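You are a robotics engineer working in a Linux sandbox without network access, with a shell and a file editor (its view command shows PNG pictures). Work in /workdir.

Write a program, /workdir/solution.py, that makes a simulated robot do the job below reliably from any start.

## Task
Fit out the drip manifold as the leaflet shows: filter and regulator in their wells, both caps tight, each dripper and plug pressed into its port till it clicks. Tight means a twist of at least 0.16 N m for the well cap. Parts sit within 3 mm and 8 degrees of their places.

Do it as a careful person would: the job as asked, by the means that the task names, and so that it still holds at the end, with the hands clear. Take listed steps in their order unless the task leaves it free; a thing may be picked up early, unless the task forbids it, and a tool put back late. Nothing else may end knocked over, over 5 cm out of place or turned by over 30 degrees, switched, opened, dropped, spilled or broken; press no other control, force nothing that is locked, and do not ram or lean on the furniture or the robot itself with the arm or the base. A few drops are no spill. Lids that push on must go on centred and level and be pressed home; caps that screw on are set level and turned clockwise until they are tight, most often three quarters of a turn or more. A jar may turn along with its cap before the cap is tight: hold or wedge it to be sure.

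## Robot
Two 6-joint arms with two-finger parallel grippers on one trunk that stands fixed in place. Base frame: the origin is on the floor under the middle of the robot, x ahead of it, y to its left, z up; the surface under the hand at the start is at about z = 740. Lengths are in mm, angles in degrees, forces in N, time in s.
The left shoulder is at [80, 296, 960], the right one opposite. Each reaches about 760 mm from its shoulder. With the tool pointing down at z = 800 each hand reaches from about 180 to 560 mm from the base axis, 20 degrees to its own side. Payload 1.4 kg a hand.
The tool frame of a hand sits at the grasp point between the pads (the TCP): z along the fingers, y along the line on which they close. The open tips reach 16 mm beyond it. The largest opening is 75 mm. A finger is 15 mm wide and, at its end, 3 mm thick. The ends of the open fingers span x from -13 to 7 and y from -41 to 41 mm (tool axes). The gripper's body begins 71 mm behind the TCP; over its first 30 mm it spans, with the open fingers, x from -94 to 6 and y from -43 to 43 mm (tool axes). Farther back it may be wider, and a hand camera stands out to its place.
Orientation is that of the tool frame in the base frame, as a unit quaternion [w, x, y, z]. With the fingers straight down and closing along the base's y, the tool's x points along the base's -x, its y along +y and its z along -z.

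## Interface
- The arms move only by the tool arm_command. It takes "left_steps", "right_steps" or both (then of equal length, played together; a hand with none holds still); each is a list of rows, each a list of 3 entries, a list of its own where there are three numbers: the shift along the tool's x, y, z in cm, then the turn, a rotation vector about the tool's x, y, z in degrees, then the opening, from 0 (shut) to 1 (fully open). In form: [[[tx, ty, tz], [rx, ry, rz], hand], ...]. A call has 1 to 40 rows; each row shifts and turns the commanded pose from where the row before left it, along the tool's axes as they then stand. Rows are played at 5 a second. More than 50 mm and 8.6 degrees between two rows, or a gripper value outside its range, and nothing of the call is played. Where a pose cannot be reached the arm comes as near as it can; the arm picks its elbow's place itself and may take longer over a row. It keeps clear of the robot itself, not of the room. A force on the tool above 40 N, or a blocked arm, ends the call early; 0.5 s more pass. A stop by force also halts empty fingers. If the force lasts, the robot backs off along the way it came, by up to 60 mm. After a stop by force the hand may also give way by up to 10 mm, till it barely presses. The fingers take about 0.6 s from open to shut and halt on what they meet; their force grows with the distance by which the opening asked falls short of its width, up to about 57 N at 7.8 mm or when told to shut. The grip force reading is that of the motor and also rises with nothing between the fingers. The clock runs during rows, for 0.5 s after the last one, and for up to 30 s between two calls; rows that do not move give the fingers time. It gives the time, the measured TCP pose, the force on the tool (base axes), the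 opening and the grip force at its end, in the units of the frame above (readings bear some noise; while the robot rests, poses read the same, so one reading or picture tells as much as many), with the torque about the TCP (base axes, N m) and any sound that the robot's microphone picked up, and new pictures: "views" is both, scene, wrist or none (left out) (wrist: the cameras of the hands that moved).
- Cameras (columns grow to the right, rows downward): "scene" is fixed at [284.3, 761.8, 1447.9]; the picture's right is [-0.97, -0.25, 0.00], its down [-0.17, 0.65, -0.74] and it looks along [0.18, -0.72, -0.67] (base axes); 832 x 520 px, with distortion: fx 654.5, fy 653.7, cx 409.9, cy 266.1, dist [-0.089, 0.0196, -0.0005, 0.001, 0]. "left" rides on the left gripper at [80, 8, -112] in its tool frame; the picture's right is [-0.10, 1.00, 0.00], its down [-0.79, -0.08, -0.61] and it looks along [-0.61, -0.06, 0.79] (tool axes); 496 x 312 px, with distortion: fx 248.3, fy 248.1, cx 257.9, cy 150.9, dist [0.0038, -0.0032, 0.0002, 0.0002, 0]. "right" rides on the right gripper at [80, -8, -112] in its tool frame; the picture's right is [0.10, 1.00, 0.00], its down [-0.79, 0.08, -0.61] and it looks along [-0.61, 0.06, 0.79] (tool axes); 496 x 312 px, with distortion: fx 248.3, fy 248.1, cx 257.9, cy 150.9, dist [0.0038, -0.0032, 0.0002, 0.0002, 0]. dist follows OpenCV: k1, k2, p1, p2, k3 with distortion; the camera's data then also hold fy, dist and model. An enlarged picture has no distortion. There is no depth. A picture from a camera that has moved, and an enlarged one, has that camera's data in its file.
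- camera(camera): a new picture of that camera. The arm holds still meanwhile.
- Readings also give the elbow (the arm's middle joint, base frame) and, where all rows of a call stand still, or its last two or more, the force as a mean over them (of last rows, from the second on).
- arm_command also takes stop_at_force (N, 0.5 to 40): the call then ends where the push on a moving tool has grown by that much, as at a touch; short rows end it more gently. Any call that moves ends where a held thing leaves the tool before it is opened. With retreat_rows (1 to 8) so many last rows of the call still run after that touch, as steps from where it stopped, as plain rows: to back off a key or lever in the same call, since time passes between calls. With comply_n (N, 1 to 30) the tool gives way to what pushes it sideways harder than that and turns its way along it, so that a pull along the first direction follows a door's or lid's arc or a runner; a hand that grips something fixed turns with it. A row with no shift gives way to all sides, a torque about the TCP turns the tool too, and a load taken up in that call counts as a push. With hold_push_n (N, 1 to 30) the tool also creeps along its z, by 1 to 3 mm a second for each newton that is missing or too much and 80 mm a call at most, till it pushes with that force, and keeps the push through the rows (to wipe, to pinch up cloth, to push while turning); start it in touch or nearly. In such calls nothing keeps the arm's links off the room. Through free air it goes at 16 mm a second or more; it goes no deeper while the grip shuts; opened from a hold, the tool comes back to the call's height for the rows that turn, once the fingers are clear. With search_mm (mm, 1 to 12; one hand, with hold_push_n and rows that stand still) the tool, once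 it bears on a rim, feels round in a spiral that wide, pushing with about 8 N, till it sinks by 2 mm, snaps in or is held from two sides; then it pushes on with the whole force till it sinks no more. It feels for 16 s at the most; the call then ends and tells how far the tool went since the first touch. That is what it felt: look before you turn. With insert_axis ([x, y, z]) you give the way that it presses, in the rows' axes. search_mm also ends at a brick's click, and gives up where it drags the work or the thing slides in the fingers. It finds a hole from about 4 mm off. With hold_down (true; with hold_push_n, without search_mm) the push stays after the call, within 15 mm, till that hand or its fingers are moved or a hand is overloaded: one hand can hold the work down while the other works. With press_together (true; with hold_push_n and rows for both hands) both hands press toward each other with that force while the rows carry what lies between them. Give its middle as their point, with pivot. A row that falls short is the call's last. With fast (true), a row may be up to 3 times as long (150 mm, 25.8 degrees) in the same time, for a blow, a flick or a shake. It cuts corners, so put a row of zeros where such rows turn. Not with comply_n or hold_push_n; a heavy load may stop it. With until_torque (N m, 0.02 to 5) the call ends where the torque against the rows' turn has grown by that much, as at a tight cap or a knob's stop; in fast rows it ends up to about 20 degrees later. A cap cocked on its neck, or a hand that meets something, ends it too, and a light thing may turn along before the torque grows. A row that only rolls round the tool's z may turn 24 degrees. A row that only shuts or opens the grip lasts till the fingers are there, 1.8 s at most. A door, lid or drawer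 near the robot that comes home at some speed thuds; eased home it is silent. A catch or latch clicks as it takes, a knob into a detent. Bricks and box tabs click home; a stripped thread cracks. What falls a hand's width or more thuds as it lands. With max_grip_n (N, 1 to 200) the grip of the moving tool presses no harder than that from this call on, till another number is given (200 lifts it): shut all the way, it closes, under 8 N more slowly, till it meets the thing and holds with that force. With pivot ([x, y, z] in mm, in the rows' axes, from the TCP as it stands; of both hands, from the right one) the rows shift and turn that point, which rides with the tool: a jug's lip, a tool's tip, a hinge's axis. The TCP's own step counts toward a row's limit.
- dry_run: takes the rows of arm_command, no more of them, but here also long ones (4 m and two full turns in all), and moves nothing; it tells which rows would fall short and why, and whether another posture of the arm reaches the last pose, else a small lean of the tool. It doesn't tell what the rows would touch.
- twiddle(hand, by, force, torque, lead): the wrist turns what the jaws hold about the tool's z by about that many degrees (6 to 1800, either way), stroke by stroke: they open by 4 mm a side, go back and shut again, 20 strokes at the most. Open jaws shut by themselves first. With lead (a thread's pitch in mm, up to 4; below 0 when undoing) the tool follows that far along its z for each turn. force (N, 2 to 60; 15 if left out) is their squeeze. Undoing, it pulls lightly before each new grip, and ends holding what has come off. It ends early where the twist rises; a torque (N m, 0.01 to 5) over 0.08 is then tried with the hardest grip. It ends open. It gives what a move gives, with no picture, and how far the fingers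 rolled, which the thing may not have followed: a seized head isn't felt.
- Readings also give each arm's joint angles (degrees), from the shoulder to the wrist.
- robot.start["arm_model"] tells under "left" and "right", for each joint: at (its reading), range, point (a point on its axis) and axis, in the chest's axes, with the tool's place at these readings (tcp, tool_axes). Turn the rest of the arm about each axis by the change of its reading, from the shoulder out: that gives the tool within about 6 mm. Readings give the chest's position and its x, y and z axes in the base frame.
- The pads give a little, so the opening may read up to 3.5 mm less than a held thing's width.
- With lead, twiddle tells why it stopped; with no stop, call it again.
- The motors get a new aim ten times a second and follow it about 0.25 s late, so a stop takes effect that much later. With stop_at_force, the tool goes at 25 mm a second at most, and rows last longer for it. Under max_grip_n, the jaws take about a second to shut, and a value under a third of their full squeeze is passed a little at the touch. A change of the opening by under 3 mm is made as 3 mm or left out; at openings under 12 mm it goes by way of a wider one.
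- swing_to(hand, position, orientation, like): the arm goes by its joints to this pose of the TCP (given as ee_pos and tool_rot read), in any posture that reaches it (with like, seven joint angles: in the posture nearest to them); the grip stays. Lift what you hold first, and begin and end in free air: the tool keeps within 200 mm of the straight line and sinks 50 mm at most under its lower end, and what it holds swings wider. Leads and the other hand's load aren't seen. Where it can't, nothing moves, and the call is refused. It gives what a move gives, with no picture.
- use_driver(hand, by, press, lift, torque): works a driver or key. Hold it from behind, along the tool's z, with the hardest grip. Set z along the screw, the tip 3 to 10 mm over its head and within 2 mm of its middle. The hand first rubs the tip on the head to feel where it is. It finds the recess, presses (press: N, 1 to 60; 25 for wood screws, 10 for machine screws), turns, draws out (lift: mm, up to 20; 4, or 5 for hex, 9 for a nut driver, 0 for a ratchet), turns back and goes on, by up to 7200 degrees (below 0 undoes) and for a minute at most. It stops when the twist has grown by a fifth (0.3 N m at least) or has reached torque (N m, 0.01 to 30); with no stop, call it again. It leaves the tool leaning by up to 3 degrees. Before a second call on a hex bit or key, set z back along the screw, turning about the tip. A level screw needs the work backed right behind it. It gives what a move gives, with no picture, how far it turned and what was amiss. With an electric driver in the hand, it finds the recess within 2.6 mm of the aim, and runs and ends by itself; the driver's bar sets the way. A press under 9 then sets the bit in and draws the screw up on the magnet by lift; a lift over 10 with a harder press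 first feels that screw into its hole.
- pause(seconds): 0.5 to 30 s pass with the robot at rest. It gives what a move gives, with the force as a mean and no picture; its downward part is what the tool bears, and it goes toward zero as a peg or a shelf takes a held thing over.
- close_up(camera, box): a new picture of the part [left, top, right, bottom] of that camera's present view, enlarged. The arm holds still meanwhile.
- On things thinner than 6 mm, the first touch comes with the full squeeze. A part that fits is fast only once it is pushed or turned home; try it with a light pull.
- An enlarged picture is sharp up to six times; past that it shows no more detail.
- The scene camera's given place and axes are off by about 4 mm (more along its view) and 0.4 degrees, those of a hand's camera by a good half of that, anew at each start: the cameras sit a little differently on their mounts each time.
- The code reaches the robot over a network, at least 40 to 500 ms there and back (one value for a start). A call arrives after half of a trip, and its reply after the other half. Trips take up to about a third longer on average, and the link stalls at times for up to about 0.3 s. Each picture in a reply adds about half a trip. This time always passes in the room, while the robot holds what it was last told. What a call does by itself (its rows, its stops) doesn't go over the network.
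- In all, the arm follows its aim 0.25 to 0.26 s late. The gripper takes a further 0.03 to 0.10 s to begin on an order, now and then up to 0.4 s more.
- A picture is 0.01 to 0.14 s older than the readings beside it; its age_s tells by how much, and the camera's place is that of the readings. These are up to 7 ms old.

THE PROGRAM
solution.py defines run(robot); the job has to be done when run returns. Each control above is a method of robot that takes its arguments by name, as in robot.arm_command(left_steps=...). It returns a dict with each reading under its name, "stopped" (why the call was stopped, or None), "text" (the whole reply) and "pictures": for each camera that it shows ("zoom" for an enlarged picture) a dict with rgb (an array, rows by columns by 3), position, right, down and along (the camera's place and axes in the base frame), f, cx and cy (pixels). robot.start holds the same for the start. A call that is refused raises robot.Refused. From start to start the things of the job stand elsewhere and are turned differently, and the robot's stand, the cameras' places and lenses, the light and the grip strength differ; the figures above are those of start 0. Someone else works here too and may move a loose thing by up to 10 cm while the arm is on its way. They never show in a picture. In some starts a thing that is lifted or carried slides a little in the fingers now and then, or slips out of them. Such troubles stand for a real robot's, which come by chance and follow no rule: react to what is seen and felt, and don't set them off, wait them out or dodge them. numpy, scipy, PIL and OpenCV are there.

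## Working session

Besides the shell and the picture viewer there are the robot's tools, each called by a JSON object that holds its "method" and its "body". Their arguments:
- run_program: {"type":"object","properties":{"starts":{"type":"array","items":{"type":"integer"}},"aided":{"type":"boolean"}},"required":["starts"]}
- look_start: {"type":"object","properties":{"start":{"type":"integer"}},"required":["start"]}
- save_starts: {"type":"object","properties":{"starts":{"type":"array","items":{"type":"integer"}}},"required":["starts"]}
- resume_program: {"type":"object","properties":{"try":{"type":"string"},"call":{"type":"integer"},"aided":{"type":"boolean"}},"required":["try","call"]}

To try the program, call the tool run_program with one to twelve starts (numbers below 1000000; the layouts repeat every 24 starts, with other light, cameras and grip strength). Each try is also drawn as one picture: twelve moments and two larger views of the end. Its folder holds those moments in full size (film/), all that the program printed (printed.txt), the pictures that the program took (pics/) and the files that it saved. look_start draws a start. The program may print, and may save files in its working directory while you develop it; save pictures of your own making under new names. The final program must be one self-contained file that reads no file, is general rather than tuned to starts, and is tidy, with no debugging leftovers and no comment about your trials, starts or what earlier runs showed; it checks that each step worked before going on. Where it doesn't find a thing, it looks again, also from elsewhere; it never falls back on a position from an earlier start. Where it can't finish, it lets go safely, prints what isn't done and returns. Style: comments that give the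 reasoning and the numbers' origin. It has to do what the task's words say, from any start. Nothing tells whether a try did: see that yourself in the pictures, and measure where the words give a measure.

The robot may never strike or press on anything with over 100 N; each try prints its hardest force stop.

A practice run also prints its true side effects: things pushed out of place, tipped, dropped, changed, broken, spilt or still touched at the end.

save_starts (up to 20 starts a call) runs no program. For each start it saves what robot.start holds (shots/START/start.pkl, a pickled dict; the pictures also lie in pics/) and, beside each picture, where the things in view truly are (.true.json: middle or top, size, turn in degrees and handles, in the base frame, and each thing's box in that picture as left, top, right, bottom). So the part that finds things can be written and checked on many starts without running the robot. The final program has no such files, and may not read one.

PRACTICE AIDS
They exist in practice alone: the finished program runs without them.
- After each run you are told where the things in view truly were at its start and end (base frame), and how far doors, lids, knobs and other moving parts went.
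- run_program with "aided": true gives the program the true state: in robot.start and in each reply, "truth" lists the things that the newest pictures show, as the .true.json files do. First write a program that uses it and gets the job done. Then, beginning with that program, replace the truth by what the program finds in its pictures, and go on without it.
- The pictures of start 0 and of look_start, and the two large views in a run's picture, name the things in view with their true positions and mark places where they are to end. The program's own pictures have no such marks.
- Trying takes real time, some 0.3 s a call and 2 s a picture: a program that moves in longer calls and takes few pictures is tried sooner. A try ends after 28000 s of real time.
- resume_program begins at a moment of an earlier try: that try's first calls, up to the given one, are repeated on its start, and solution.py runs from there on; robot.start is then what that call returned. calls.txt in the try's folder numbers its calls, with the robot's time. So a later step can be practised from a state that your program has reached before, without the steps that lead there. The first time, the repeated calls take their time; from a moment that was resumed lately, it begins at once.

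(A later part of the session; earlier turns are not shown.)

{"method": "run_program", "body": {"starts": [2,11,4,7,16,9], "aided": true}}

```text
start 2: the program ran to its end; ended at 596 s after 342 calls; force stops 0; side effects: none; picture: runs/024_start2/film.png
truly, at the start (base frame, mm): mesh filter middle [315.0, 261.0, 767.0], turned -33.0 degrees; pressure regulator middle [711.0, 261.0, 767.0], turned 127.0 degrees; well cap middle [591.0, 66.0, 756.0], turned -156.0 degrees; well cap middle [265.0, -15.0, 756.0], turned 12.0 degrees; red dripper middle [552.0, -440.0, 751.0], turned 133.0 degrees; blue dripper middle [557.0, -247.0, 751.0], turned -5.0 degrees; blanking plug middle [591.0, -45.0, 749.0], turned 75.0 degrees; green dripper middle [352.0, -44.0, 751.0], turned 79.0 degrees; green dripper middle [339.0, -347.0, 751.0], turned -31.0 degrees; blanking plug middle [602.0, -106.0, 749.0], turned -128.0 degrees; red dripper middle [349.0, -91.0, 751.0], turned 56.0 degrees; blue dripper middle [594.0, -412.0, 751.0], turned -11.0 degrees; dripper block middle [490.0, -330.0, 749.0], turned -90.0 degrees
truly, at the end (base frame, mm): mesh filter middle [480.0, 68.0, 794.0], turned 108.0 degrees; pressure regulator middle [480.0, -5.0, 793.0], turned 62.0 degrees; well cap middle [480.0, -5.0, 819.0], turned -172.0 degrees; well cap middle [480.0, 68.0, 810.0], turned 102.0 degrees; red dripper middle [552.0, -440.0, 751.0], turned 133.0 degrees; blue dripper middle [557.0, -247.0, 751.0], turned -5.0 degrees; blanking plug middle [591.0, -45.0, 749.0], turned 75.0 degrees; green dripper middle [352.0, -44.0, 751.0], turned 79.0 degrees; green dripper middle [339.0, -347.0, 751.0], turned -31.0 degrees; blanking plug middle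 [602.0, -106.0, 749.0], turned -128.0 degrees; red dripper middle [349.0, -91.0, 751.0], turned 56.0 degrees; blue dripper middle [594.0, -412.0, 751.0], turned -11.0 degrees
Trying again: the left arm finds no clear way
Trying again: the left arm finds no clear way
Trying again: the left arm finds no clear way
Giving up: the left arm finds no clear way
Not fitted: cap, red dripper, red dripper, green dripper, green dripper, blue dripper, blue dripper, plug, plug

start 11: the program ran to its end; ended at 1142 s after 652 calls; force stops 0; side effects: none; picture: runs/024_start11/film.png
truly, at the start (base frame, mm): mesh filter middle [292.0, 189.0, 767.0], turned -56.0 degrees; pressure regulator middle [386.0, 361.0, 767.0], turned 44.0 degrees; well cap middle [588.0, 564.0, 756.0], turned -17.0 degrees; well cap middle [619.0, 287.0, 756.0], turned -78.0 degrees; red dripper middle [571.0, 158.0, 751.0], turned -92.0 degrees; blue dripper middle [388.0, 190.0, 751.0], turned 121.0 degrees; blanking plug middle [727.0, -70.0, 749.0], turned -59.0 degrees; green dripper middle [630.0, 167.0, 751.0], turned -132.0 degrees; green dripper middle [496.0, -8.0, 751.0], turned 31.0 degrees; blanking plug middle [337.0, 115.0, 749.0], turned 116.0 degrees; red dripper middle [379.0, -176.0, 751.0], turned -64.0 degrees; blue dripper middle [653.0, -62.0, 751.0], turned 67.0 degrees; dripper block middle [490.0, -80.0, 749.0], turned -90.0 degrees
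truly, at the end (base frame, mm): mesh filter middle [480.0, 317.0, 793.0], turned 142.0 degrees; pressure regulator middle [479.0, 245.0, 793.0], turned 92.0 degrees; well cap middle [480.0, 245.0, 810.0], turned -111.0 degrees; well cap middle [480.0, 318.0, 810.0], turned 9.0 degrees; red dripper middle [454.0, 180.0, 796.0], turned -140.0 degrees; blue dripper middle [388.0, 190.0, 751.0], turned 121.0 degrees; blanking plug middle [697.0, -81.0, 749.0], turned -143.0 degrees; green dripper middle [339.0, -7.0, 751.0], turned -61.0 degrees; green dripper middle [496.0, -8.0, 751.0], turned 31.0 degrees; blanking plug middle [337.0, 115.0, 749.0], turned 116.0 degrees; red dripper middle [506.0, 92.0, 796.0], turned -118.0 degrees; blue dripper middle [653.0, -62.0, 751.0], turned 67.0 degrees
Trying again: a plug isn't where it was
Trying again: the left arm finds no clear way
Trying again: the left arm finds no clear way
Trying again: the left arm finds no clear way
Giving up: the left arm finds no clear way
Not fitted: green dripper, green dripper, blue dripper, blue dripper, plug, plug

start 4: the program ran to its end; ended at 1740 s after 1021 calls; force stops 1, the hardest at 51 N; side effects: none; picture: runs/024_start4/film.png
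truly, at the start (base frame, mm): mesh filter middle [522.0, -43.0, 767.0], turned 45.0 degrees; pressure regulator middle [648.0, -52.0, 767.0], turned -112.0 degrees; well cap middle [570.0, -386.0, 756.0], turned -83.0 degrees; well cap middle [409.0, -190.0, 756.0], turned -104.0 degrees; red dripper middle [320.0, -625.0, 751.0], turned -175.0 degrees; blue dripper middle [146.0, -519.0, 751.0], turned -122.0 degrees; blanking plug middle [313.0, -186.0, 749.0], turned -142.0 degrees; green dripper middle [212.0, -633.0, 751.0], turned 114.0 degrees; green dripper middle [232.0, -328.0, 751.0], turned -62.0 degrees; blanking plug middle [459.0, -467.0, 749.0], turned 137.0 degrees; red dripper middle [399.0, -587.0, 751.0], turned 110.0 degrees; blue dripper middle [328.0, -471.0, 751.0], turned 114.0 degrees; dripper block middle [255.0, -509.0, 749.0], turned -135.0 degrees
truly, at the end (base frame, mm): mesh filter middle [529.0, -221.0, 794.0], turned 36.0 degrees; pressure regulator middle [477.0, -272.0, 793.0], turned -177.0 degrees; well cap middle [477.0, -272.0, 810.0], turned -49.0 degrees; well cap middle [529.0, -221.0, 810.0], turned -38.0 degrees; red dripper middle [387.0, -399.0, 796.0], turned -125.0 degrees; blue dripper middle [356.0, -430.0, 796.0], turned -149.0 degrees; blanking plug middle [351.0, -362.0, 793.0], turned 109.0 degrees; green dripper middle [320.0, -393.0, 796.0], turned -120.0 degrees; green dripper middle [450.0, -337.0, 796.0], turned 134.0 degrees; blanking plug middle [419.0, -368.0, 793.0], turned -130.0 degrees; red dripper middle [413.0, -300.0, 796.0], turned 120.0 degrees; blue dripper middle [382.0, -331.0, 796.0], turned -129.0 degrees; dripper block middle [255.0, -509.0, 749.0], turned -135.0 degrees
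Trying again: a cap isn't where it was
Trying again: the manifold can't be made out
Trying again: the right arm stopped: stopped in row 4 (right hand): the force on the tool passed its limit at 51 N (the readings are from after the stop); the commanded pose is now the measured one
Trying again: the plug didn't click
Trying again: the plug didn't click
Trying again: the plug didn't click
Trying again: the right arm stopped: out of reach
Giving up: the plug didn't click
Not fitted: plug

start 7: the program ran to its end; ended at 1847 s after 1032 calls; force stops 0; side effects: none; picture: runs/024_start7/film.png
truly, at the start (base frame, mm): mesh filter middle [449.0, 331.0, 767.0], turned -82.0 degrees; pressure regulator middle [443.0, 488.0, 767.0], turned -34.0 degrees; well cap middle [424.0, 253.0, 756.0], turned 140.0 degrees; well cap middle [357.0, 353.0, 756.0], turned -178.0 degrees; red dripper middle [326.0, -45.0, 751.0], turned -62.0 degrees; blue dripper middle [451.0, -322.0, 751.0], turned 156.0 degrees; blanking plug middle [660.0, 25.0, 749.0], turned -52.0 degrees; green dripper middle [588.0, -10.0, 751.0], turned 176.0 degrees; green dripper middle [595.0, -53.0, 751.0], turned 138.0 degrees; blanking plug middle [622.0, -117.0, 749.0], turned -155.0 degrees; red dripper middle [333.0, -218.0, 751.0], turned 54.0 degrees; blue dripper middle [372.0, -16.0, 751.0], turned 65.0 degrees; dripper block middle [490.0, -230.0, 749.0], turned -90.0 degrees
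truly, at the end (base frame, mm): mesh filter middle [480.0, 168.0, 794.0], turned -48.0 degrees; pressure regulator middle [479.0, 95.0, 793.0], turned -130.0 degrees; well cap middle [480.0, 168.0, 810.0], turned -164.0 degrees; well cap middle [480.0, 95.0, 810.0], turned -149.0 degrees; red dripper middle [454.0, 30.0, 796.0], turned -163.0 degrees; blue dripper middle [506.0, -102.0, 796.0], turned -72.0 degrees; blanking plug middle [506.0, -14.0, 793.0], turned -173.0 degrees; green dripper middle [506.0, 30.0, 796.0], turned 175.0 degrees; green dripper middle [454.0, -102.0, 797.0], turned -155.0 degrees; blanking plug middle [454.0, -58.0, 793.0], turned -8.0 degrees; red dripper middle [506.0, -58.0, 796.0], turned -180.0 degrees; blue dripper middle [454.0, -14.0, 796.0], turned -157.0 degrees
Trying again: a plug isn't where it was
Trying again: the plug lies otherwise than it seemed
All parts are fitted.

start 16: the program ran to its end; ended at 1777 s after 953 calls; force stops 0; side effects: none; picture: runs/024_start16/film.png
truly, at the start (base frame, mm): mesh filter middle [333.0, 154.0, 767.0], turned 35.0 degrees; pressure regulator middle [641.0, 285.0, 767.0], turned -45.0 degrees; well cap middle [380.0, 279.0, 756.0], turned 113.0 degrees; well cap middle [420.0, 490.0, 756.0], turned 45.0 degrees; red dripper middle [652.0, -190.0, 751.0], turned -5.0 degrees; blue dripper middle [328.0, -141.0, 751.0], turned 108.0 degrees; blanking plug middle [299.0, 0.0, 749.0], turned -136.0 degrees; green dripper middle [581.0, -71.0, 751.0], turned -41.0 degrees; green dripper middle [525.0, -319.0, 751.0], turned 19.0 degrees; blanking plug middle [656.0, -103.0, 749.0], turned 121.0 degrees; red dripper middle [364.0, -237.0, 751.0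], turned -129.0 degrees; blue dripper middle [341.0, -297.0, 751.0], turned -89.0 degrees; dripper block middle [490.0, -230.0, 749.0], turned -90.0 degrees
truly, at the end (base frame, mm): mesh filter middle [481.0, 168.0, 793.0], turned -21.0 degrees; pressure regulator middle [481.0, 95.0, 794.0], turned -103.0 degrees; well cap middle [480.0, 95.0, 810.0], turned 25.0 degrees; well cap middle [480.0, 168.0, 810.0], turned -72.0 degrees; red dripper middle [506.0, -58.0, 796.0], turned -135.0 degrees; blue dripper middle [454.0, -14.0, 796.0], turned -174.0 degrees; blanking plug middle [454.0, -58.0, 793.0], turned 152.0 degrees; green dripper middle [506.0, 30.0, 796.0], turned 178.0 degrees; green dripper middle [454.0, -102.0, 796.0], turned 134.0 degrees; blanking plug middle [506.0, -14.0, 793.0], turned 157.0 degrees; red dripper middle [454.0, 30.0, 796.0], turned 162.0 degrees; blue dripper middle [506.0, -102.0, 796.0], turned 177.0 degrees
Trying again: a red dripper isn't where it was
All parts are fitted.

start 9: the program ran to its end; ended at 356 s after 156 calls; force stops 0; side effects: none; picture: runs/024_start9/film.png
truly, at the start (base frame, mm): mesh filter middle [458.0, 96.0, 767.0], turned -158.0 degrees; pressure regulator middle [597.0, 53.0, 767.0], turned -54.0 degrees; well cap middle [371.0, 236.0, 756.0], turned 51.0 degrees; well cap middle [454.0, 313.0, 756.0], turned -3.0 degrees; red dripper middle [642.0, -225.0, 751.0], turned 144.0 degrees; blue dripper middle [613.0, -176.0, 751.0], turned -55.0 degrees; blanking plug middle [364.0, -204.0, 749.0], turned 18.0 degrees; green dripper middle [613.0, -131.0, 751.0], turned -126.0 degrees; green dripper middle [609.0, -328.0, 751.0], turned -77.0 degrees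; blanking plug middle [373.0, -492.0, 749.0], turned 25.0 degrees; red dripper middle [548.0, -461.0, 751.0], turned -25.0 degrees; blue dripper middle [519.0, -300.0, 751.0], turned 29.0 degrees; dripper block middle [490.0, -380.0, 749.0], turned -90.0 degrees
truly, at the end (base frame, mm): mesh filter middle [479.0, 18.0, 793.0], turned -127.0 degrees; pressure regulator middle [480.0, -54.0, 793.0], turned -81.0 degrees; well cap middle [371.0, 236.0, 756.0], turned 51.0 degrees; well cap middle [480.0, 18.0, 819.0], turned 15.0 degrees; red dripper middle [642.0, -225.0, 751.0], turned 144.0 degrees; blue dripper middle [613.0, -176.0, 751.0], turned -55.0 degrees; blanking plug middle [364.0, -204.0, 749.0], turned 18.0 degrees; green dripper middle [613.0, -131.0, 751.0], turned -126.0 degrees; green dripper middle [609.0, -328.0, 751.0], turned -77.0 degrees; blanking plug middle [373.0, -492.0, 749.0], turned 25.0 degrees; red dripper middle [548.0, -461.0, 751.0], turned -25.0 degrees; blue dripper middle [519.0, -300.0, 751.0], turned 29.0 degrees
Trying again: the left arm finds no clear way
Trying again: the left arm finds no clear way
Trying again: the left arm finds no clear way
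Giving up: the left arm finds no clear way
Not fitted: cap, cap, red dripper, red dripper, green dripper, green dripper, blue dripper, blue dripper, plug, plug
```

```bash
cd /workdir && ls runs | tail -20 && wc -l src/*.py dev/*.py
```

```text
021_start28
021_start30
021_start31
021_start33
022_start11
022_start13
022_start23
022_start27
023_start11
023_start16
023_start2
023_start23
023_start4
023_start7
024_start11
024_start16
024_start2
024_start4
024_start7
024_start9
    93 src/10_geometry.py
   194 src/20_solids.py
   116 src/30_things.py
   197 src/40_vision.py
   144 src/45_finding.py
   115 src/50_kinematics.py
   216 src/55_arm.py
    80 src/60_workplace.py
   284 src/65_eyes.py
   155 src/70_plan.py
   237 src/75_hands.py
   143 src/80_job.py
     5 dev/build.py
    33 dev/bundle.py
    27 dev/c1.py
    44 dev/common.py
    19 dev/e1.py
    23 dev/e2.py
    31 dev/e3.py
    50 dev/e4.py
    10 dev/ed.py
    42 dev/g1.py
    53 dev/g2.py
    45 dev/g3.py
    21 dev/g4.py
    15 dev/g5.py
    24 dev/g6.py
    33 dev/g7.py
    39 dev/g8.py
    40 dev/g9.py
    24 dev/h1.py
    28 dev/h2.py
    13 dev/h3.py
     6 dev/h4.py
    28 dev/h5.py
     7 dev/h6.py
    15 dev/h7.py
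    12 dev/h8.py
    13 dev/h9.py
     8 dev/i1.py
    14 dev/i2.py
    16 dev/i3.py
    17 dev/j1.py
    17 dev/k1.py
    32 dev/lay.py
    97 dev/lib0.py
    16 dev/m1.py
    19 dev/m2.py
    22 dev/m3.py
    25 dev/m4.py
    14 dev/m5.py
     5 dev/m6.py
    11 dev/m7.py
    10 dev/mont.py
    69 dev/probe.py
     4 dev/probe_plain.py
    12 dev/r1.py
    22 dev/t1.py
    20 dev/t2.py
    18 dev/t3.py
     9 dev/t4.py
    15 dev/t5.py
    12 dev/t6.py
     8 dev/t7.py
    81 dev/trace.py
    12 dev/x0.py
    20 dev/x1.py
    14 dev/x2.py
    21 dev/x3.py
    26 dev/x4.py
    51 dev/x5.py
    27 dev/x5lib.py
    23 dev/x6.py
     1 dev/x7.py
  3462 total
```

```bash
cd /workdir && cat src/60_workplace.py
```

```text
# --------------------------------------------------------------------------------------
# The workplace: what is where, and how an arm gets about in it.
# --------------------------------------------------------------------------------------

class Part:
    def __init__(self, kind, place):
        self.kind, self.place = kind, place

    @property
    def middle(self):
        return apply(self.place, self.kind.middle)


class Workplace:
    def __init__(self, robot):
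        self.robot, self.arms = robot, [Arm(robot, side) for side in OUTWARD]
        self.manifold = self.block = self.leaflet = None
        self.parts = []

    def fixtures(self, *which):
        places = (MANIFOLD, self.manifold), (PIPE, self.manifold), (DRIPPER_BLOCK, self.block), (LEAFLET, self.leaflet)
        return sum((Body(solids, place) for solids, place in places if place is not None and solids in which), Body())

    def things(self, but=()):
        """All that is known to stand on the bench."""
        but = [*but, *(arm.held for arm in self.arms)]
        fixed = STAND + self.fixtures(*(solids for solids in (MANIFOLD, PIPE, DRIPPER_BLOCK, LEAFLET) if solids not in but))
        return sum((part.kind.at(part.place) for part in self.parts if part not in but), fixed)

    def room(self, arm, tools, width, but=(), up_to=25.0):
        """The gap between the arm and all else at each of some tool poses; -99 where it can't reach."""
        joints, spare = arm.solve(tools)
        hand, widths, gaps = hand_balls(arm.side), np.ones(len(tools)) * width, np.full(len(tools), -99.0)
        if arm.held is not None and arm.held not in but:
            kind = arm.held.kind
            hand = np.vstack([hand] + [(*apply(arm.grip, z * UP), kind.radius + 2, 0) for z in (4, kind.height - 4)])
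        middles, radii = arm_balls(arm.side, tools[spare >= 0], joints[spare >= 0], hand, widths[spare >= 0])
        # Heights are known better than places, so a gap to the bench counts threefold.
        free = radii + np.minimum(3 * (middles[..., 2] - radii - BENCH_Z), up_to)
        free = self.things(but).distance(middles.reshape(-1, 3), free.ravel()).reshape(free.shape)
        gaps[spare >= 0] = (free - radii).min(1)
        return gaps

    def travel(self, arm, goal):
        """Take an arm to some joint angles, over an arch as high as the things on the way call for."""
        for other in self.arms:
            if other is not arm and goal is not arm.parked:
                self.park(other)
        start, arm.local = arm.joints, np.eye(4)
        if np.isnan(goal).any():
            raise Setback(f"the {arm.side} arm can't reach there")
        for arch in (0, 8, 16, 28, 42):
            count = int(max(abs(goal - start).max(), 2 * arch) / 5) + 2
            share = (1 - np.cos(np.linspace(0, np.pi, count + 1)))[:, None] / 2
            path = start + share * (goal - start) - arch * np.sqrt(abs(np.sin(np.pi * share))) * np.eye(6)[1]
            path[1:-1] = np.clip(path[1:-1], LOWEST + arm.offsets + 0.1, HIGHEST + arm.offsets - 0.1)
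            tools = np.array([arm.tool_at(joints) for joints in path])
            gaps = self.room(arm, tools, arm.width)
            # Near its ends the way can't be clearer than the ends are.
            ends = np.maximum(gaps[[0, -1]], 0) - 1.5 + 0.15 * norm(tools[:, None, :3, 3] - tools[[0, -1], :3, 3])
            if (gaps >= np.minimum(ends.min(1), 24))[1:-1].all():
                return arm.follow(path[1:])
        raise Setback(f"the {arm.side} arm finds no clear way")

    def park(self, arm):
        if not arm.is_parked:
            self.travel(arm, arm.parked)

    def viewpoints(self, arm, target, distance, slant=0):
        """Joint angles from which the hand's camera sees a point just beyond the fingertips. Those come first
        that are near and look at about that slant from straight down."""
        sight = unit(np.array([-0.42, 0.0, 0.9]))
        tools = np.array([pose(target, pointing(yaw, lean)) @ pose(-arm.mount[:3, 3] - distance * sight)
                          for yaw in range(-150, 151, 15) for lean in range(-40, 61, 10)])
        tools = tools[(self.room(arm, tools, 75, up_to=30) > 25) & (arm.solve(tools)[1] > 4)]
        joints = arm.solve(tools)[0]
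        off = abs(np.degrees(np.arccos(-tools[:, 2, :3] @ sight)) - slant)
        return list(joints[np.argsort(abs(joints - arm.joints).max(1) + 5 * off)])
```

```bash
cd /workdir && cat src/50_kinematics.py src/55_arm.py
```

```text
# --------------------------------------------------------------------------------------
# The robot's build, from its arm model and from pictures. The six joints are counted as:
# yaw (anticlockwise from ahead), shoulder, elbow, wrist pitch, wrist swing (0 in the arm's
# plane) and roll.
# --------------------------------------------------------------------------------------

OUTWARD = {"left": 1, "right": -1}
LINKS = np.array([(0, 0, 0), (20, 0, 0), (0, 0, 264), (-60, 0, 245), (0, 0, 74), (0, 0, 0)], float)
AXES = np.array([(0, 0, 1), (0, 1, 0), (0, 1, 0), (0, 1, 0), (-1, 0, 0), (0, 0, 1)], float)
WRIST_TO_TOOL = np.array([44.0, 0.0, 166.3])
CRANK = np.arctan2(LINKS[3, 0], LINKS[3, 2])        # radians by which the forearm is set off
# A few degrees inside the joints' ranges. The elbow stays 14 degrees short of straight,
# where the force readings would go wild, and the arm stays ahead of the shoulders.
LOWEST, HIGHEST = np.array([(-100, -70, 28, -85, -85, -116), (100, 110, 168, 87, 85, 116)], float)


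def shoulder(side):
    return np.array([60.0, 300.0 * OUTWARD[side], 960.0])


def forward(side, joints):
    """The poses of the six links and of the tool."""
    frames = [pose(shoulder(side))]
    for link, axis, turn in zip(LINKS, AXES, joints):
        frames.append(frames[-1] @ pose(link, rot(*(axis * turn))))
    return np.array(frames[1:] + [frames[-1] @ pose(WRIST_TO_TOOL)])


def inverse(side, tools):
    """The joint angles for one tool pose or many, elbow up; NaN where it is out of reach."""
    x, y, z, position = np.moveaxis(tools[..., :3, :], -1, 0)
    wrist = position - tools[..., :3, :3] @ WRIST_TO_TOOL - shoulder(side)
    ahead = unit(wrist * [1, 1, 0])
    pitch = np.arctan2(-(z * ahead).sum(-1), -z[..., 2])
    swing = np.arcsin(np.clip((z * np.cross(UP, ahead)).sum(-1), -1, 1))
    unrolled = np.sin(pitch)[..., None] * UP - np.cos(pitch)[..., None] * ahead
    roll = np.arctan2(-(y * unrolled).sum(-1), (x * unrolled).sum(-1))
    _, offset, upper, fore, last, _ = norm(LINKS)
    out, up = norm(wrist[..., :2]) - offset + last * np.sin(pitch), wrist[..., 2] + last * np.cos(pitch)
    span = np.hypot(out, up)
    with np.errstate(invalid="ignore"):
        lean = np.arctan2(out, up) - np.arccos((upper ** 2 + span ** 2 - fore ** 2) / (2 * upper * span))
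        bend = np.arccos((span ** 2 - upper ** 2 - fore ** 2) / (2 * upper * fore))
    elbow = bend - CRANK
    return np.degrees(np.stack([np.arctan2(wrist[..., 1], wrist[..., 0]), lean, elbow,
                                np.pi + pitch - lean - elbow, swing, roll], -1))


def elbow_turn(joints, shift):
    """How far the elbow has to turn to shift the wrist, at one posture or many."""
    yaw, lean, elbow = np.radians(joints.T[:3])
    out, bend = shift[0] * np.cos(yaw) + shift[1] * np.sin(yaw), elbow + CRANK
    upper, fore = (out * np.sin(slant) + shift[2] * np.cos(slant) for slant in (lean, lean + bend))
    return -np.degrees((upper / norm(LINKS[3]) + fore / norm(LINKS[2])) / np.sin(bend))


def jacobian(side, joints):
    """The tool's shift (mm) and turn (degrees) for one degree of each joint."""
    frames = forward(side, joints)
    axes = np.einsum("nij,nj->ni", frames[:6, :3, :3], AXES)
    return np.c_[np.radians(np.cross(axes, frames[6, :3, 3] - frames[:6, :3, 3])), axes].T


# Cross-sections of a finger: z, then x from and to on its pad, then x and height of its back.
FINGER = np.array([(14, -4.6, 5.9, 7.0, 2.4), (0, -16.8, 6, 4.9, 6.1), (-30, -35.7, 3.3, 8.3, 12.2),
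                   (-48, -52.5, 5.3, 6.1, 22.6), (-71, -62, 6, 6, 25)])


def finger_corners(width):
    """By finger, section and corner, in the tool frame."""
    one = np.array([[(low, 0, z), (high, 0, z), (back, thick, z), (low, 0.7 * thick, z)]
                    for z, low, high, back, thick in FINGER]) + (0, width / 2, 0)
    return np.array([one, one * [1, -1, 1]])


def fingers(width, pieces=4):
    return Body([Hull(finger[i:i + 2].reshape(-1, 3), SIDE) for finger in finger_corners(width) for i in range(pieces)])


GRIPPER_RAIL = Body([Slab((-94, -66, -100), (8, 66, -62), SIDE)])
STAND = Body([Slab((-100, -455, 800), (165, 455, 896), DARK)])


# A finger's outline from the side: z, the x of its slanting edge (the other is at 7) and its thickness.
FINGER_OUTLINE = [(15, -3.5, 3), (10, -8, 4), (5, -12.5, 5), (0, -17, 6), (-7, -23, 8), (-15, -30, 10),
                  (-23, -37.5, 12), (-32, -46, 15), (-41, -56, 19), (-49, -72, 22), (-55, -92, 24), (-65, -92, 24)]


@lru_cache
def hand_balls(side):
    """Balls in the tool frame that cover the shut hand, as x, y, z, radius and the share of the opening
    by which they move along y. They include the room that each piece needs, which grows from the
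    fingertips back because the wrist's angle is unsure."""
    moving = [(x, sign * y, z, (15 - z) / 25, sign / 2) for z, edge, thick in FINGER_OUTLINE
              for x in np.linspace(edge, 7, 2 - int(edge / 12)) for y in (0, thick) for sign in (1, -1)]
    rail = [(x, y, -80, 15, 0) for x in np.linspace(-83, -3, 6) for y in np.linspace(-33, 33, 5)]
    motor = [(-80, 0, -100, 20, 0)] + [(-43, 0, z, 38, 0) for z in (-115, -140, -166)]
    camera = [(x, 8 * OUTWARD[side], -120, radius, 0) for x, radius in ((15, 13), (40, 13), (62, 13), (86, 21))]
    return np.array(moving + rail + motor + camera)


def arm_balls(side, tools, joints, hand, widths):
    """The middles and radii of balls that cover the arm beyond its elbow, for each of some poses."""
    yaw, lean, pitch = np.radians([joints[:, 0], joints[:, 1], joints[:, 1:4].sum(1)])[..., None]
    ahead = np.c_[np.cos(yaw), np.sin(yaw), 0 * yaw]
    wrist = tools[:, :3, 3] - tools[:, :3, :3] @ WRIST_TO_TOOL
    elbow = shoulder(side) + LINKS[1, 0] * ahead + LINKS[2, 2] * (np.sin(lean) * ahead + np.cos(lean) * UP)
    knuckle = wrist - LINKS[4, 2] * (np.sin(pitch) * ahead + np.cos(pitch) * UP)
    motor = wrist + 68 * (np.sin(pitch) * UP - np.cos(pitch) * ahead)
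    links = np.stack([motor] + [elbow + share * (knuckle - elbow) for share in np.linspace(0, 1, 5)], 1)
    local = hand[:, :3] + widths[:, None, None] * hand[:, 4:] * [0, 1, 0]
    middles = local @ tools[:, :3, :3].transpose(0, 2, 1) + tools[:, None, :3, 3]
    return np.concatenate([middles, links], 1), np.r_[hand[:, 3], np.full(6, 55)]


# --------------------------------------------------------------------------------------
# An arm. Its joints are springs with dry friction, and their readings are a little off.
# --------------------------------------------------------------------------------------

class Setback(Exception):
    """A step didn't work out; it may when it is tried afresh."""


STIFFNESS = np.radians([80, 80, 80, 10, 10, 10])        # N m a degree, from pressing on the bench
FRICTION = np.array([0.4, 1.3, 1.2, 0.95, 0.95, 0.9])   # degrees by which a joint trails its command
PLAY = np.array([0.2, 0.1, 0.1, 0.1, 0.1, 0.1])         # degrees by which a link trails its reading
MASSES = np.array([0.0, 0.65, 1.15, 0.7, 0.6, 0.4, 0.3])    # kg, lumped at the joints and the tool
SAG = np.array([0.0, 0.06, 0.04, 0.45, 0.7, 0.0])       # degrees that a link bends for each N m of weight
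LEAST_STEP = np.array([0.15, 0.2, 0.3, 0.6, 0.4, 0.3])  # degrees that a joint jumps when it comes unstuck
JOINT_SETS = np.indices((2,) * 6).reshape(6, -1).T[1:]
MISS_WEIGHTS = np.array([1, 1, 0.3, 0.25, 0.25, 0.1])   # of mm along and degrees about x, y, z


class Arm:
    """Joint angles and poses are the true ones unless they are called read or aimed."""

    def __init__(self, robot, side):
        self.robot, self.side = robot, side
        self.base, self.shift, self.offsets, self.sag, self.slack = np.eye(4), np.zeros(3), np.zeros(6), SAG, np.zeros(6)
        self.local = np.eye(4)                          # a correction that holds near the present posture
        self.lags = np.array([-FRICTION, FRICTION])     # aim minus reading, going down and going up
        self.rising, self.push, self.clicks, self.stopped = np.ones(6, int), 0.0, 0, False
        self._take(robot.start)
        self.aim, self.opening, self.first_read = forward(side, self.read)[6], self.width, self.read
        # An idle arm waits out at its side. On the scene camera's side it lies low, or its elbow would hide the bench.
        in_view = robot.start["pictures"]["scene"]["position"][1] * OUTWARD[side] > 0
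        self.parked = np.array([95.0 * OUTWARD[side], *((48, 55, 45) if in_view else (-5, 105, 70)), 0, 0])
        self.mount = inv(self.aim) @ camera_pose(robot.start["pictures"][side])
        self.bench_colour = np.ones(3)
        self.held = self.grip = None                    # a part, and its pose in the tool frame

    def _take(self, reply):
        self.reply, self.width = reply, reply[self.side + "_width"]
        self.clicks += bool(re.search("heard:.*(snap|click)", reply.get("text", "")))
        yaw, lean, _, elbow, pitch, swing, roll = reply[self.side + "_joint angles"]
        sign = OUTWARD[self.side]
        read = np.array([-sign * yaw, lean, elbow, pitch, sign * (swing - 90), -sign * roll])
        # The angles come in tenths of a degree; the position reading is finer and sharpens them.
        slopes = jacobian(self.side, read)[:3]
        miss = reply[self.side + "_ee_pos"] - forward(self.side, read)[6, :3, 3]
        self.read = read + slopes.T @ np.linalg.solve(slopes @ slopes.T + 8 * np.eye(3), miss)

    def misreading(self, joints):
        """True angles minus read ones: a fixed offset, and the links' bending under their weight."""
        frames = forward(self.side, joints)
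        levers = frames[None, :, :3, 3] - frames[:6, None, :3, 3]
        moments = np.cross(np.einsum("jk,jkx->jx", np.triu(np.tile(MASSES, (6, 1))), levers), -9.81e-3 * UP)
        return self.offsets + self.sag * np.einsum("ni,nij,nj->n", moments, frames[:6, :3, :3], AXES)

    @property
    def joints(self):
        return self.read + self.misreading(self.read) - self.slack

    @property
    def tool(self):
        return self.tool_at(self.joints)

    @property
    def is_parked(self):
        return abs(self.joints - self.parked).max() < 12

    def shift_at(self, joints):
        """The readings are also off by a shift. It fades as the arm straightens: sightings bear out
        only as much of it as 8 degrees at the elbow can make."""
        return self.shift * 8 / np.fmax(abs(elbow_turn(joints, self.shift)), 8)[..., None]

    def tool_at(self, joints):
        return self.local @ self.base @ pose(self.shift_at(joints)) @ forward(self.side, joints)[6]

    def solve(self, tools):
        """The joint angles for tool poses, and the degrees they have to spare (below 0: none)."""
        tools = inv(self.local @ self.base) @ tools
        places, shift = tools[..., :3, 3].copy(), self.shift / 2
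        for damping in (0, 0.3, 0.3, 1):
            tools[..., :3, 3] = places - shift
            joints = inverse(self.side, tools)
            shift = damping * shift + (1 - damping) * self.shift_at(joints)
        spare = np.minimum(joints - LOWEST - np.maximum(self.offsets, 0), HIGHEST - joints + np.minimum(self.offsets, 0))
        return joints, np.nan_to_num(spare.min(-1), nan=-90.0)

    def _rows_to(self, aim):
        """Rows from the present aim to a new one, each within 50 mm and 8.6 degrees."""
        start, whole = self.aim, inv(self.aim) @ aim
        count = int(max(norm(whole[:3, 3]) / 48, norm(rotvec(whole)) / 8.4)) + 1
        rows = []
        for i in range(count):
            goal = blend(start, aim, (i + 1) / count)
            step, self.aim = inv(self.aim) @ goal, goal
            rows.append([(step[:3, 3] / 10).tolist(), rotvec(step).tolist(), float(np.clip(self.opening / 75, 0, 1))])
        return rows

    def reset_aim(self):
        """Rows only shift the aim, and after a stop or hard work it is no longer known. In free air, set it outright."""
        aim = forward(self.side, self.read)[6]
        with suppress(self.robot.Refused):
            self._take(self.robot.swing_to(
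                hand=self.side, position=aim[:3, 3].tolist(), like=list(self.reply[self.side + "_joint angles"]),
                orientation=np.roll(Rotation.from_matrix(aim[:3, :3]).as_quat(), 1).tolist()))
            self.aim, self.lags = aim, np.array([-FRICTION, FRICTION])

    def back_off(self):
        """After a stop, go straight up till the hand is in free air."""
        start = self.tool[2, 3]
        for _ in range(4):
            if self.tool[2, 3] < start + 25:
                with suppress(Setback):
                    self._play(self._rows_to(raised(self.aim, 25)))
        self.stopped = False
        self.reset_aim()

    def _play(self, rows, **options):
        for first in range(0, len(rows), 40):
            self._take(self.robot.arm_command(**{self.side + "_steps": rows[first:first + 40]}, **options))
            if self.reply["stopped"] or "out of reach" in self.reply["text"]:
                reason = self.reply["stopped"] or "out of reach"
                self.aim, self.push, self.stopped = forward(self.side, self.read)[6], 0.0, True
                raise Setback(f"the {self.side} arm stopped: {reason}")

    def follow(self, path, push=0.0, touching=False, **options):
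        """Go through joint angles, one a row, each joint aimed ahead by what it trails.
        With a push (N, downward) the springs are wound up to give that force by the end."""
        before, last, rows = self.read, self.joints, []
        pushes = np.linspace(self.push, push, len(path) + 1)
        for i, joints in enumerate(path):
            moves = abs(joints - last) > 0.04
            rising = np.where(moves, joints > last, self.rising)
            turns_back, self.rising = (rising != self.rising).any(), rising
            if turns_back and i == 0:
                rows += self._rows_to(self._aim_for(last, pushes[0]))
            last = np.where(moves, joints, last)
            rows += self._rows_to(self._aim_for(last, pushes[i + 1]))
        self.push = push
        try:
            self._play(rows + self._rows_to(self.aim), **options)
        finally:
            self.slack = np.clip(self.slack + self.read - before, -PLAY, PLAY)
        if not (push or touching):
            self._learn_lags(before)

    def _aim_for(self, joints, push):
        torques = -push * np.degrees(jacobian(self.side, joints)[2]) / 1000
        ahead = self.lags[self.rising, range(6)] + PLAY * (2 * self.rising - 1) + torques * (1 / STIFFNESS + self.sag)
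        return forward(self.side, joints - self.misreading(joints) + ahead)[6]

    def _learn_lags(self, before):
        """In free air, what a joint now trails is its lag in the direction that it went."""
        this, other, sign = (self.rising, range(6)), (1 - self.rising, range(6)), 2 * self.rising - 1
        lags = inverse(self.side, self.aim) - self.read
        self.lags[this] = np.where(np.isnan(lags), self.lags[this], lags)
        if abs(self.read - before).max() > 20:
            # After a long way the change is one of weight, and holds for the other direction too.
            self.lags[other] = self.lags[this] - 2 * FRICTION * sign
        else:
            # A lag far from what friction explains comes from an unforeseen touch.
            self.lags[this] = self.lags[other] + sign * np.clip(self.lags[1] - self.lags[0], 0.6 * FRICTION, 3.6 * FRICTION)

    def straight(self, goal, step=20.0):
        """The joint angles along the straight way to a pose, at most `step` mm or half as many degrees apart."""
        start = self.tool
        whole = inv(start) @ goal
        count = int(max(norm(whole[:3, 3]), 2.5 * norm(rotvec(whole))) / step) + 1
        path = self.solve(np.array([blend(start, goal, (i + 1) / count) for i in range(count)]))[0]
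        if np.isnan(path).any():
            raise Setback(f"the {self.side} arm can't reach there")
        return path

    def move(self, goal, step=20.0, **options):
        self.follow(self.straight(goal, step), **options)

    def settle(self, goal, within, point=(0, 0, 0)):
        """Correct till a point of the tool is that near to its place, above all sideways. Each joint that
        moves adds its own jerk, so each time only those joints move that promise the least miss."""
        for _ in range(10):
            lever = self.tool[:3, :3] @ point
            miss = np.r_[apply(goal, point) - apply(self.tool, point), rotvec(goal @ inv(self.tool))] * MISS_WEIGHTS
            if norm(miss) < within:
                return
            shifts, turns = np.split(jacobian(self.side, self.joints).T, 2, axis=1)
            slopes = JOINT_SETS[:, :, None] * np.c_[shifts + np.cross(np.radians(turns), lever), turns] * MISS_WEIGHTS
            steps = np.linalg.solve(slopes @ slopes.transpose(0, 2, 1) + 0.003 * np.eye(6), slopes @ miss[:, None])[..., 0]
            steps = np.sign(steps) * np.maximum(abs(steps), LEAST_STEP)
            left = norm(miss - np.einsum("nj,njk->nk", steps, slopes)) ** 2 + norm(0.4 * LEAST_STEP * norm(slopes)) ** 2
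            self.follow([self.joints + steps[left.argmin()]])

    def set_fingers(self, width, force=200):
        self.opening = width
        self._play(self._rows_to(self.aim) * 2, max_grip_n=force)

    def look(self, points=None):
        """A sharp picture of the hand camera's whole view, or of the part round some points."""
        picture = close_up(self.robot, self.side, self.tool @ self.mount, points)
        return View(picture, self.tool @ self.mount, self.bench_colour, self.cover(self.width))

    def cover(self, width):
        """What of the hand is in its camera's view, in the camera's frame."""
        return (fingers(width) + GRIPPER_RAIL).moved(inv(self.mount))


def close_up(robot, camera, place, points):
    lens = robot.start["pictures"][camera]
    size = np.array(lens["rgb"].shape[1::-1])
    low, span = np.zeros(2), size
    if points is not None:
        local = apply(inv(place), points)
        pixels = (lens["cx"], lens["cy"]) + lens["f"] * local[:, :2] / np.maximum(local[:, 2:], 1.0)
        pixels = np.clip(pixels, 0, size)
        span = size * np.clip((np.ptp(pixels, axis=0) / size).max(), 1 / 5, 1)
        low = np.clip((pixels.min(0) + pixels.max(0) - span) / 2, 0, size - span)
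    return robot.close_up(camera=camera, box=[int(edge) for edge in np.r_[low, low + span]])["pictures"]["zoom"]
```

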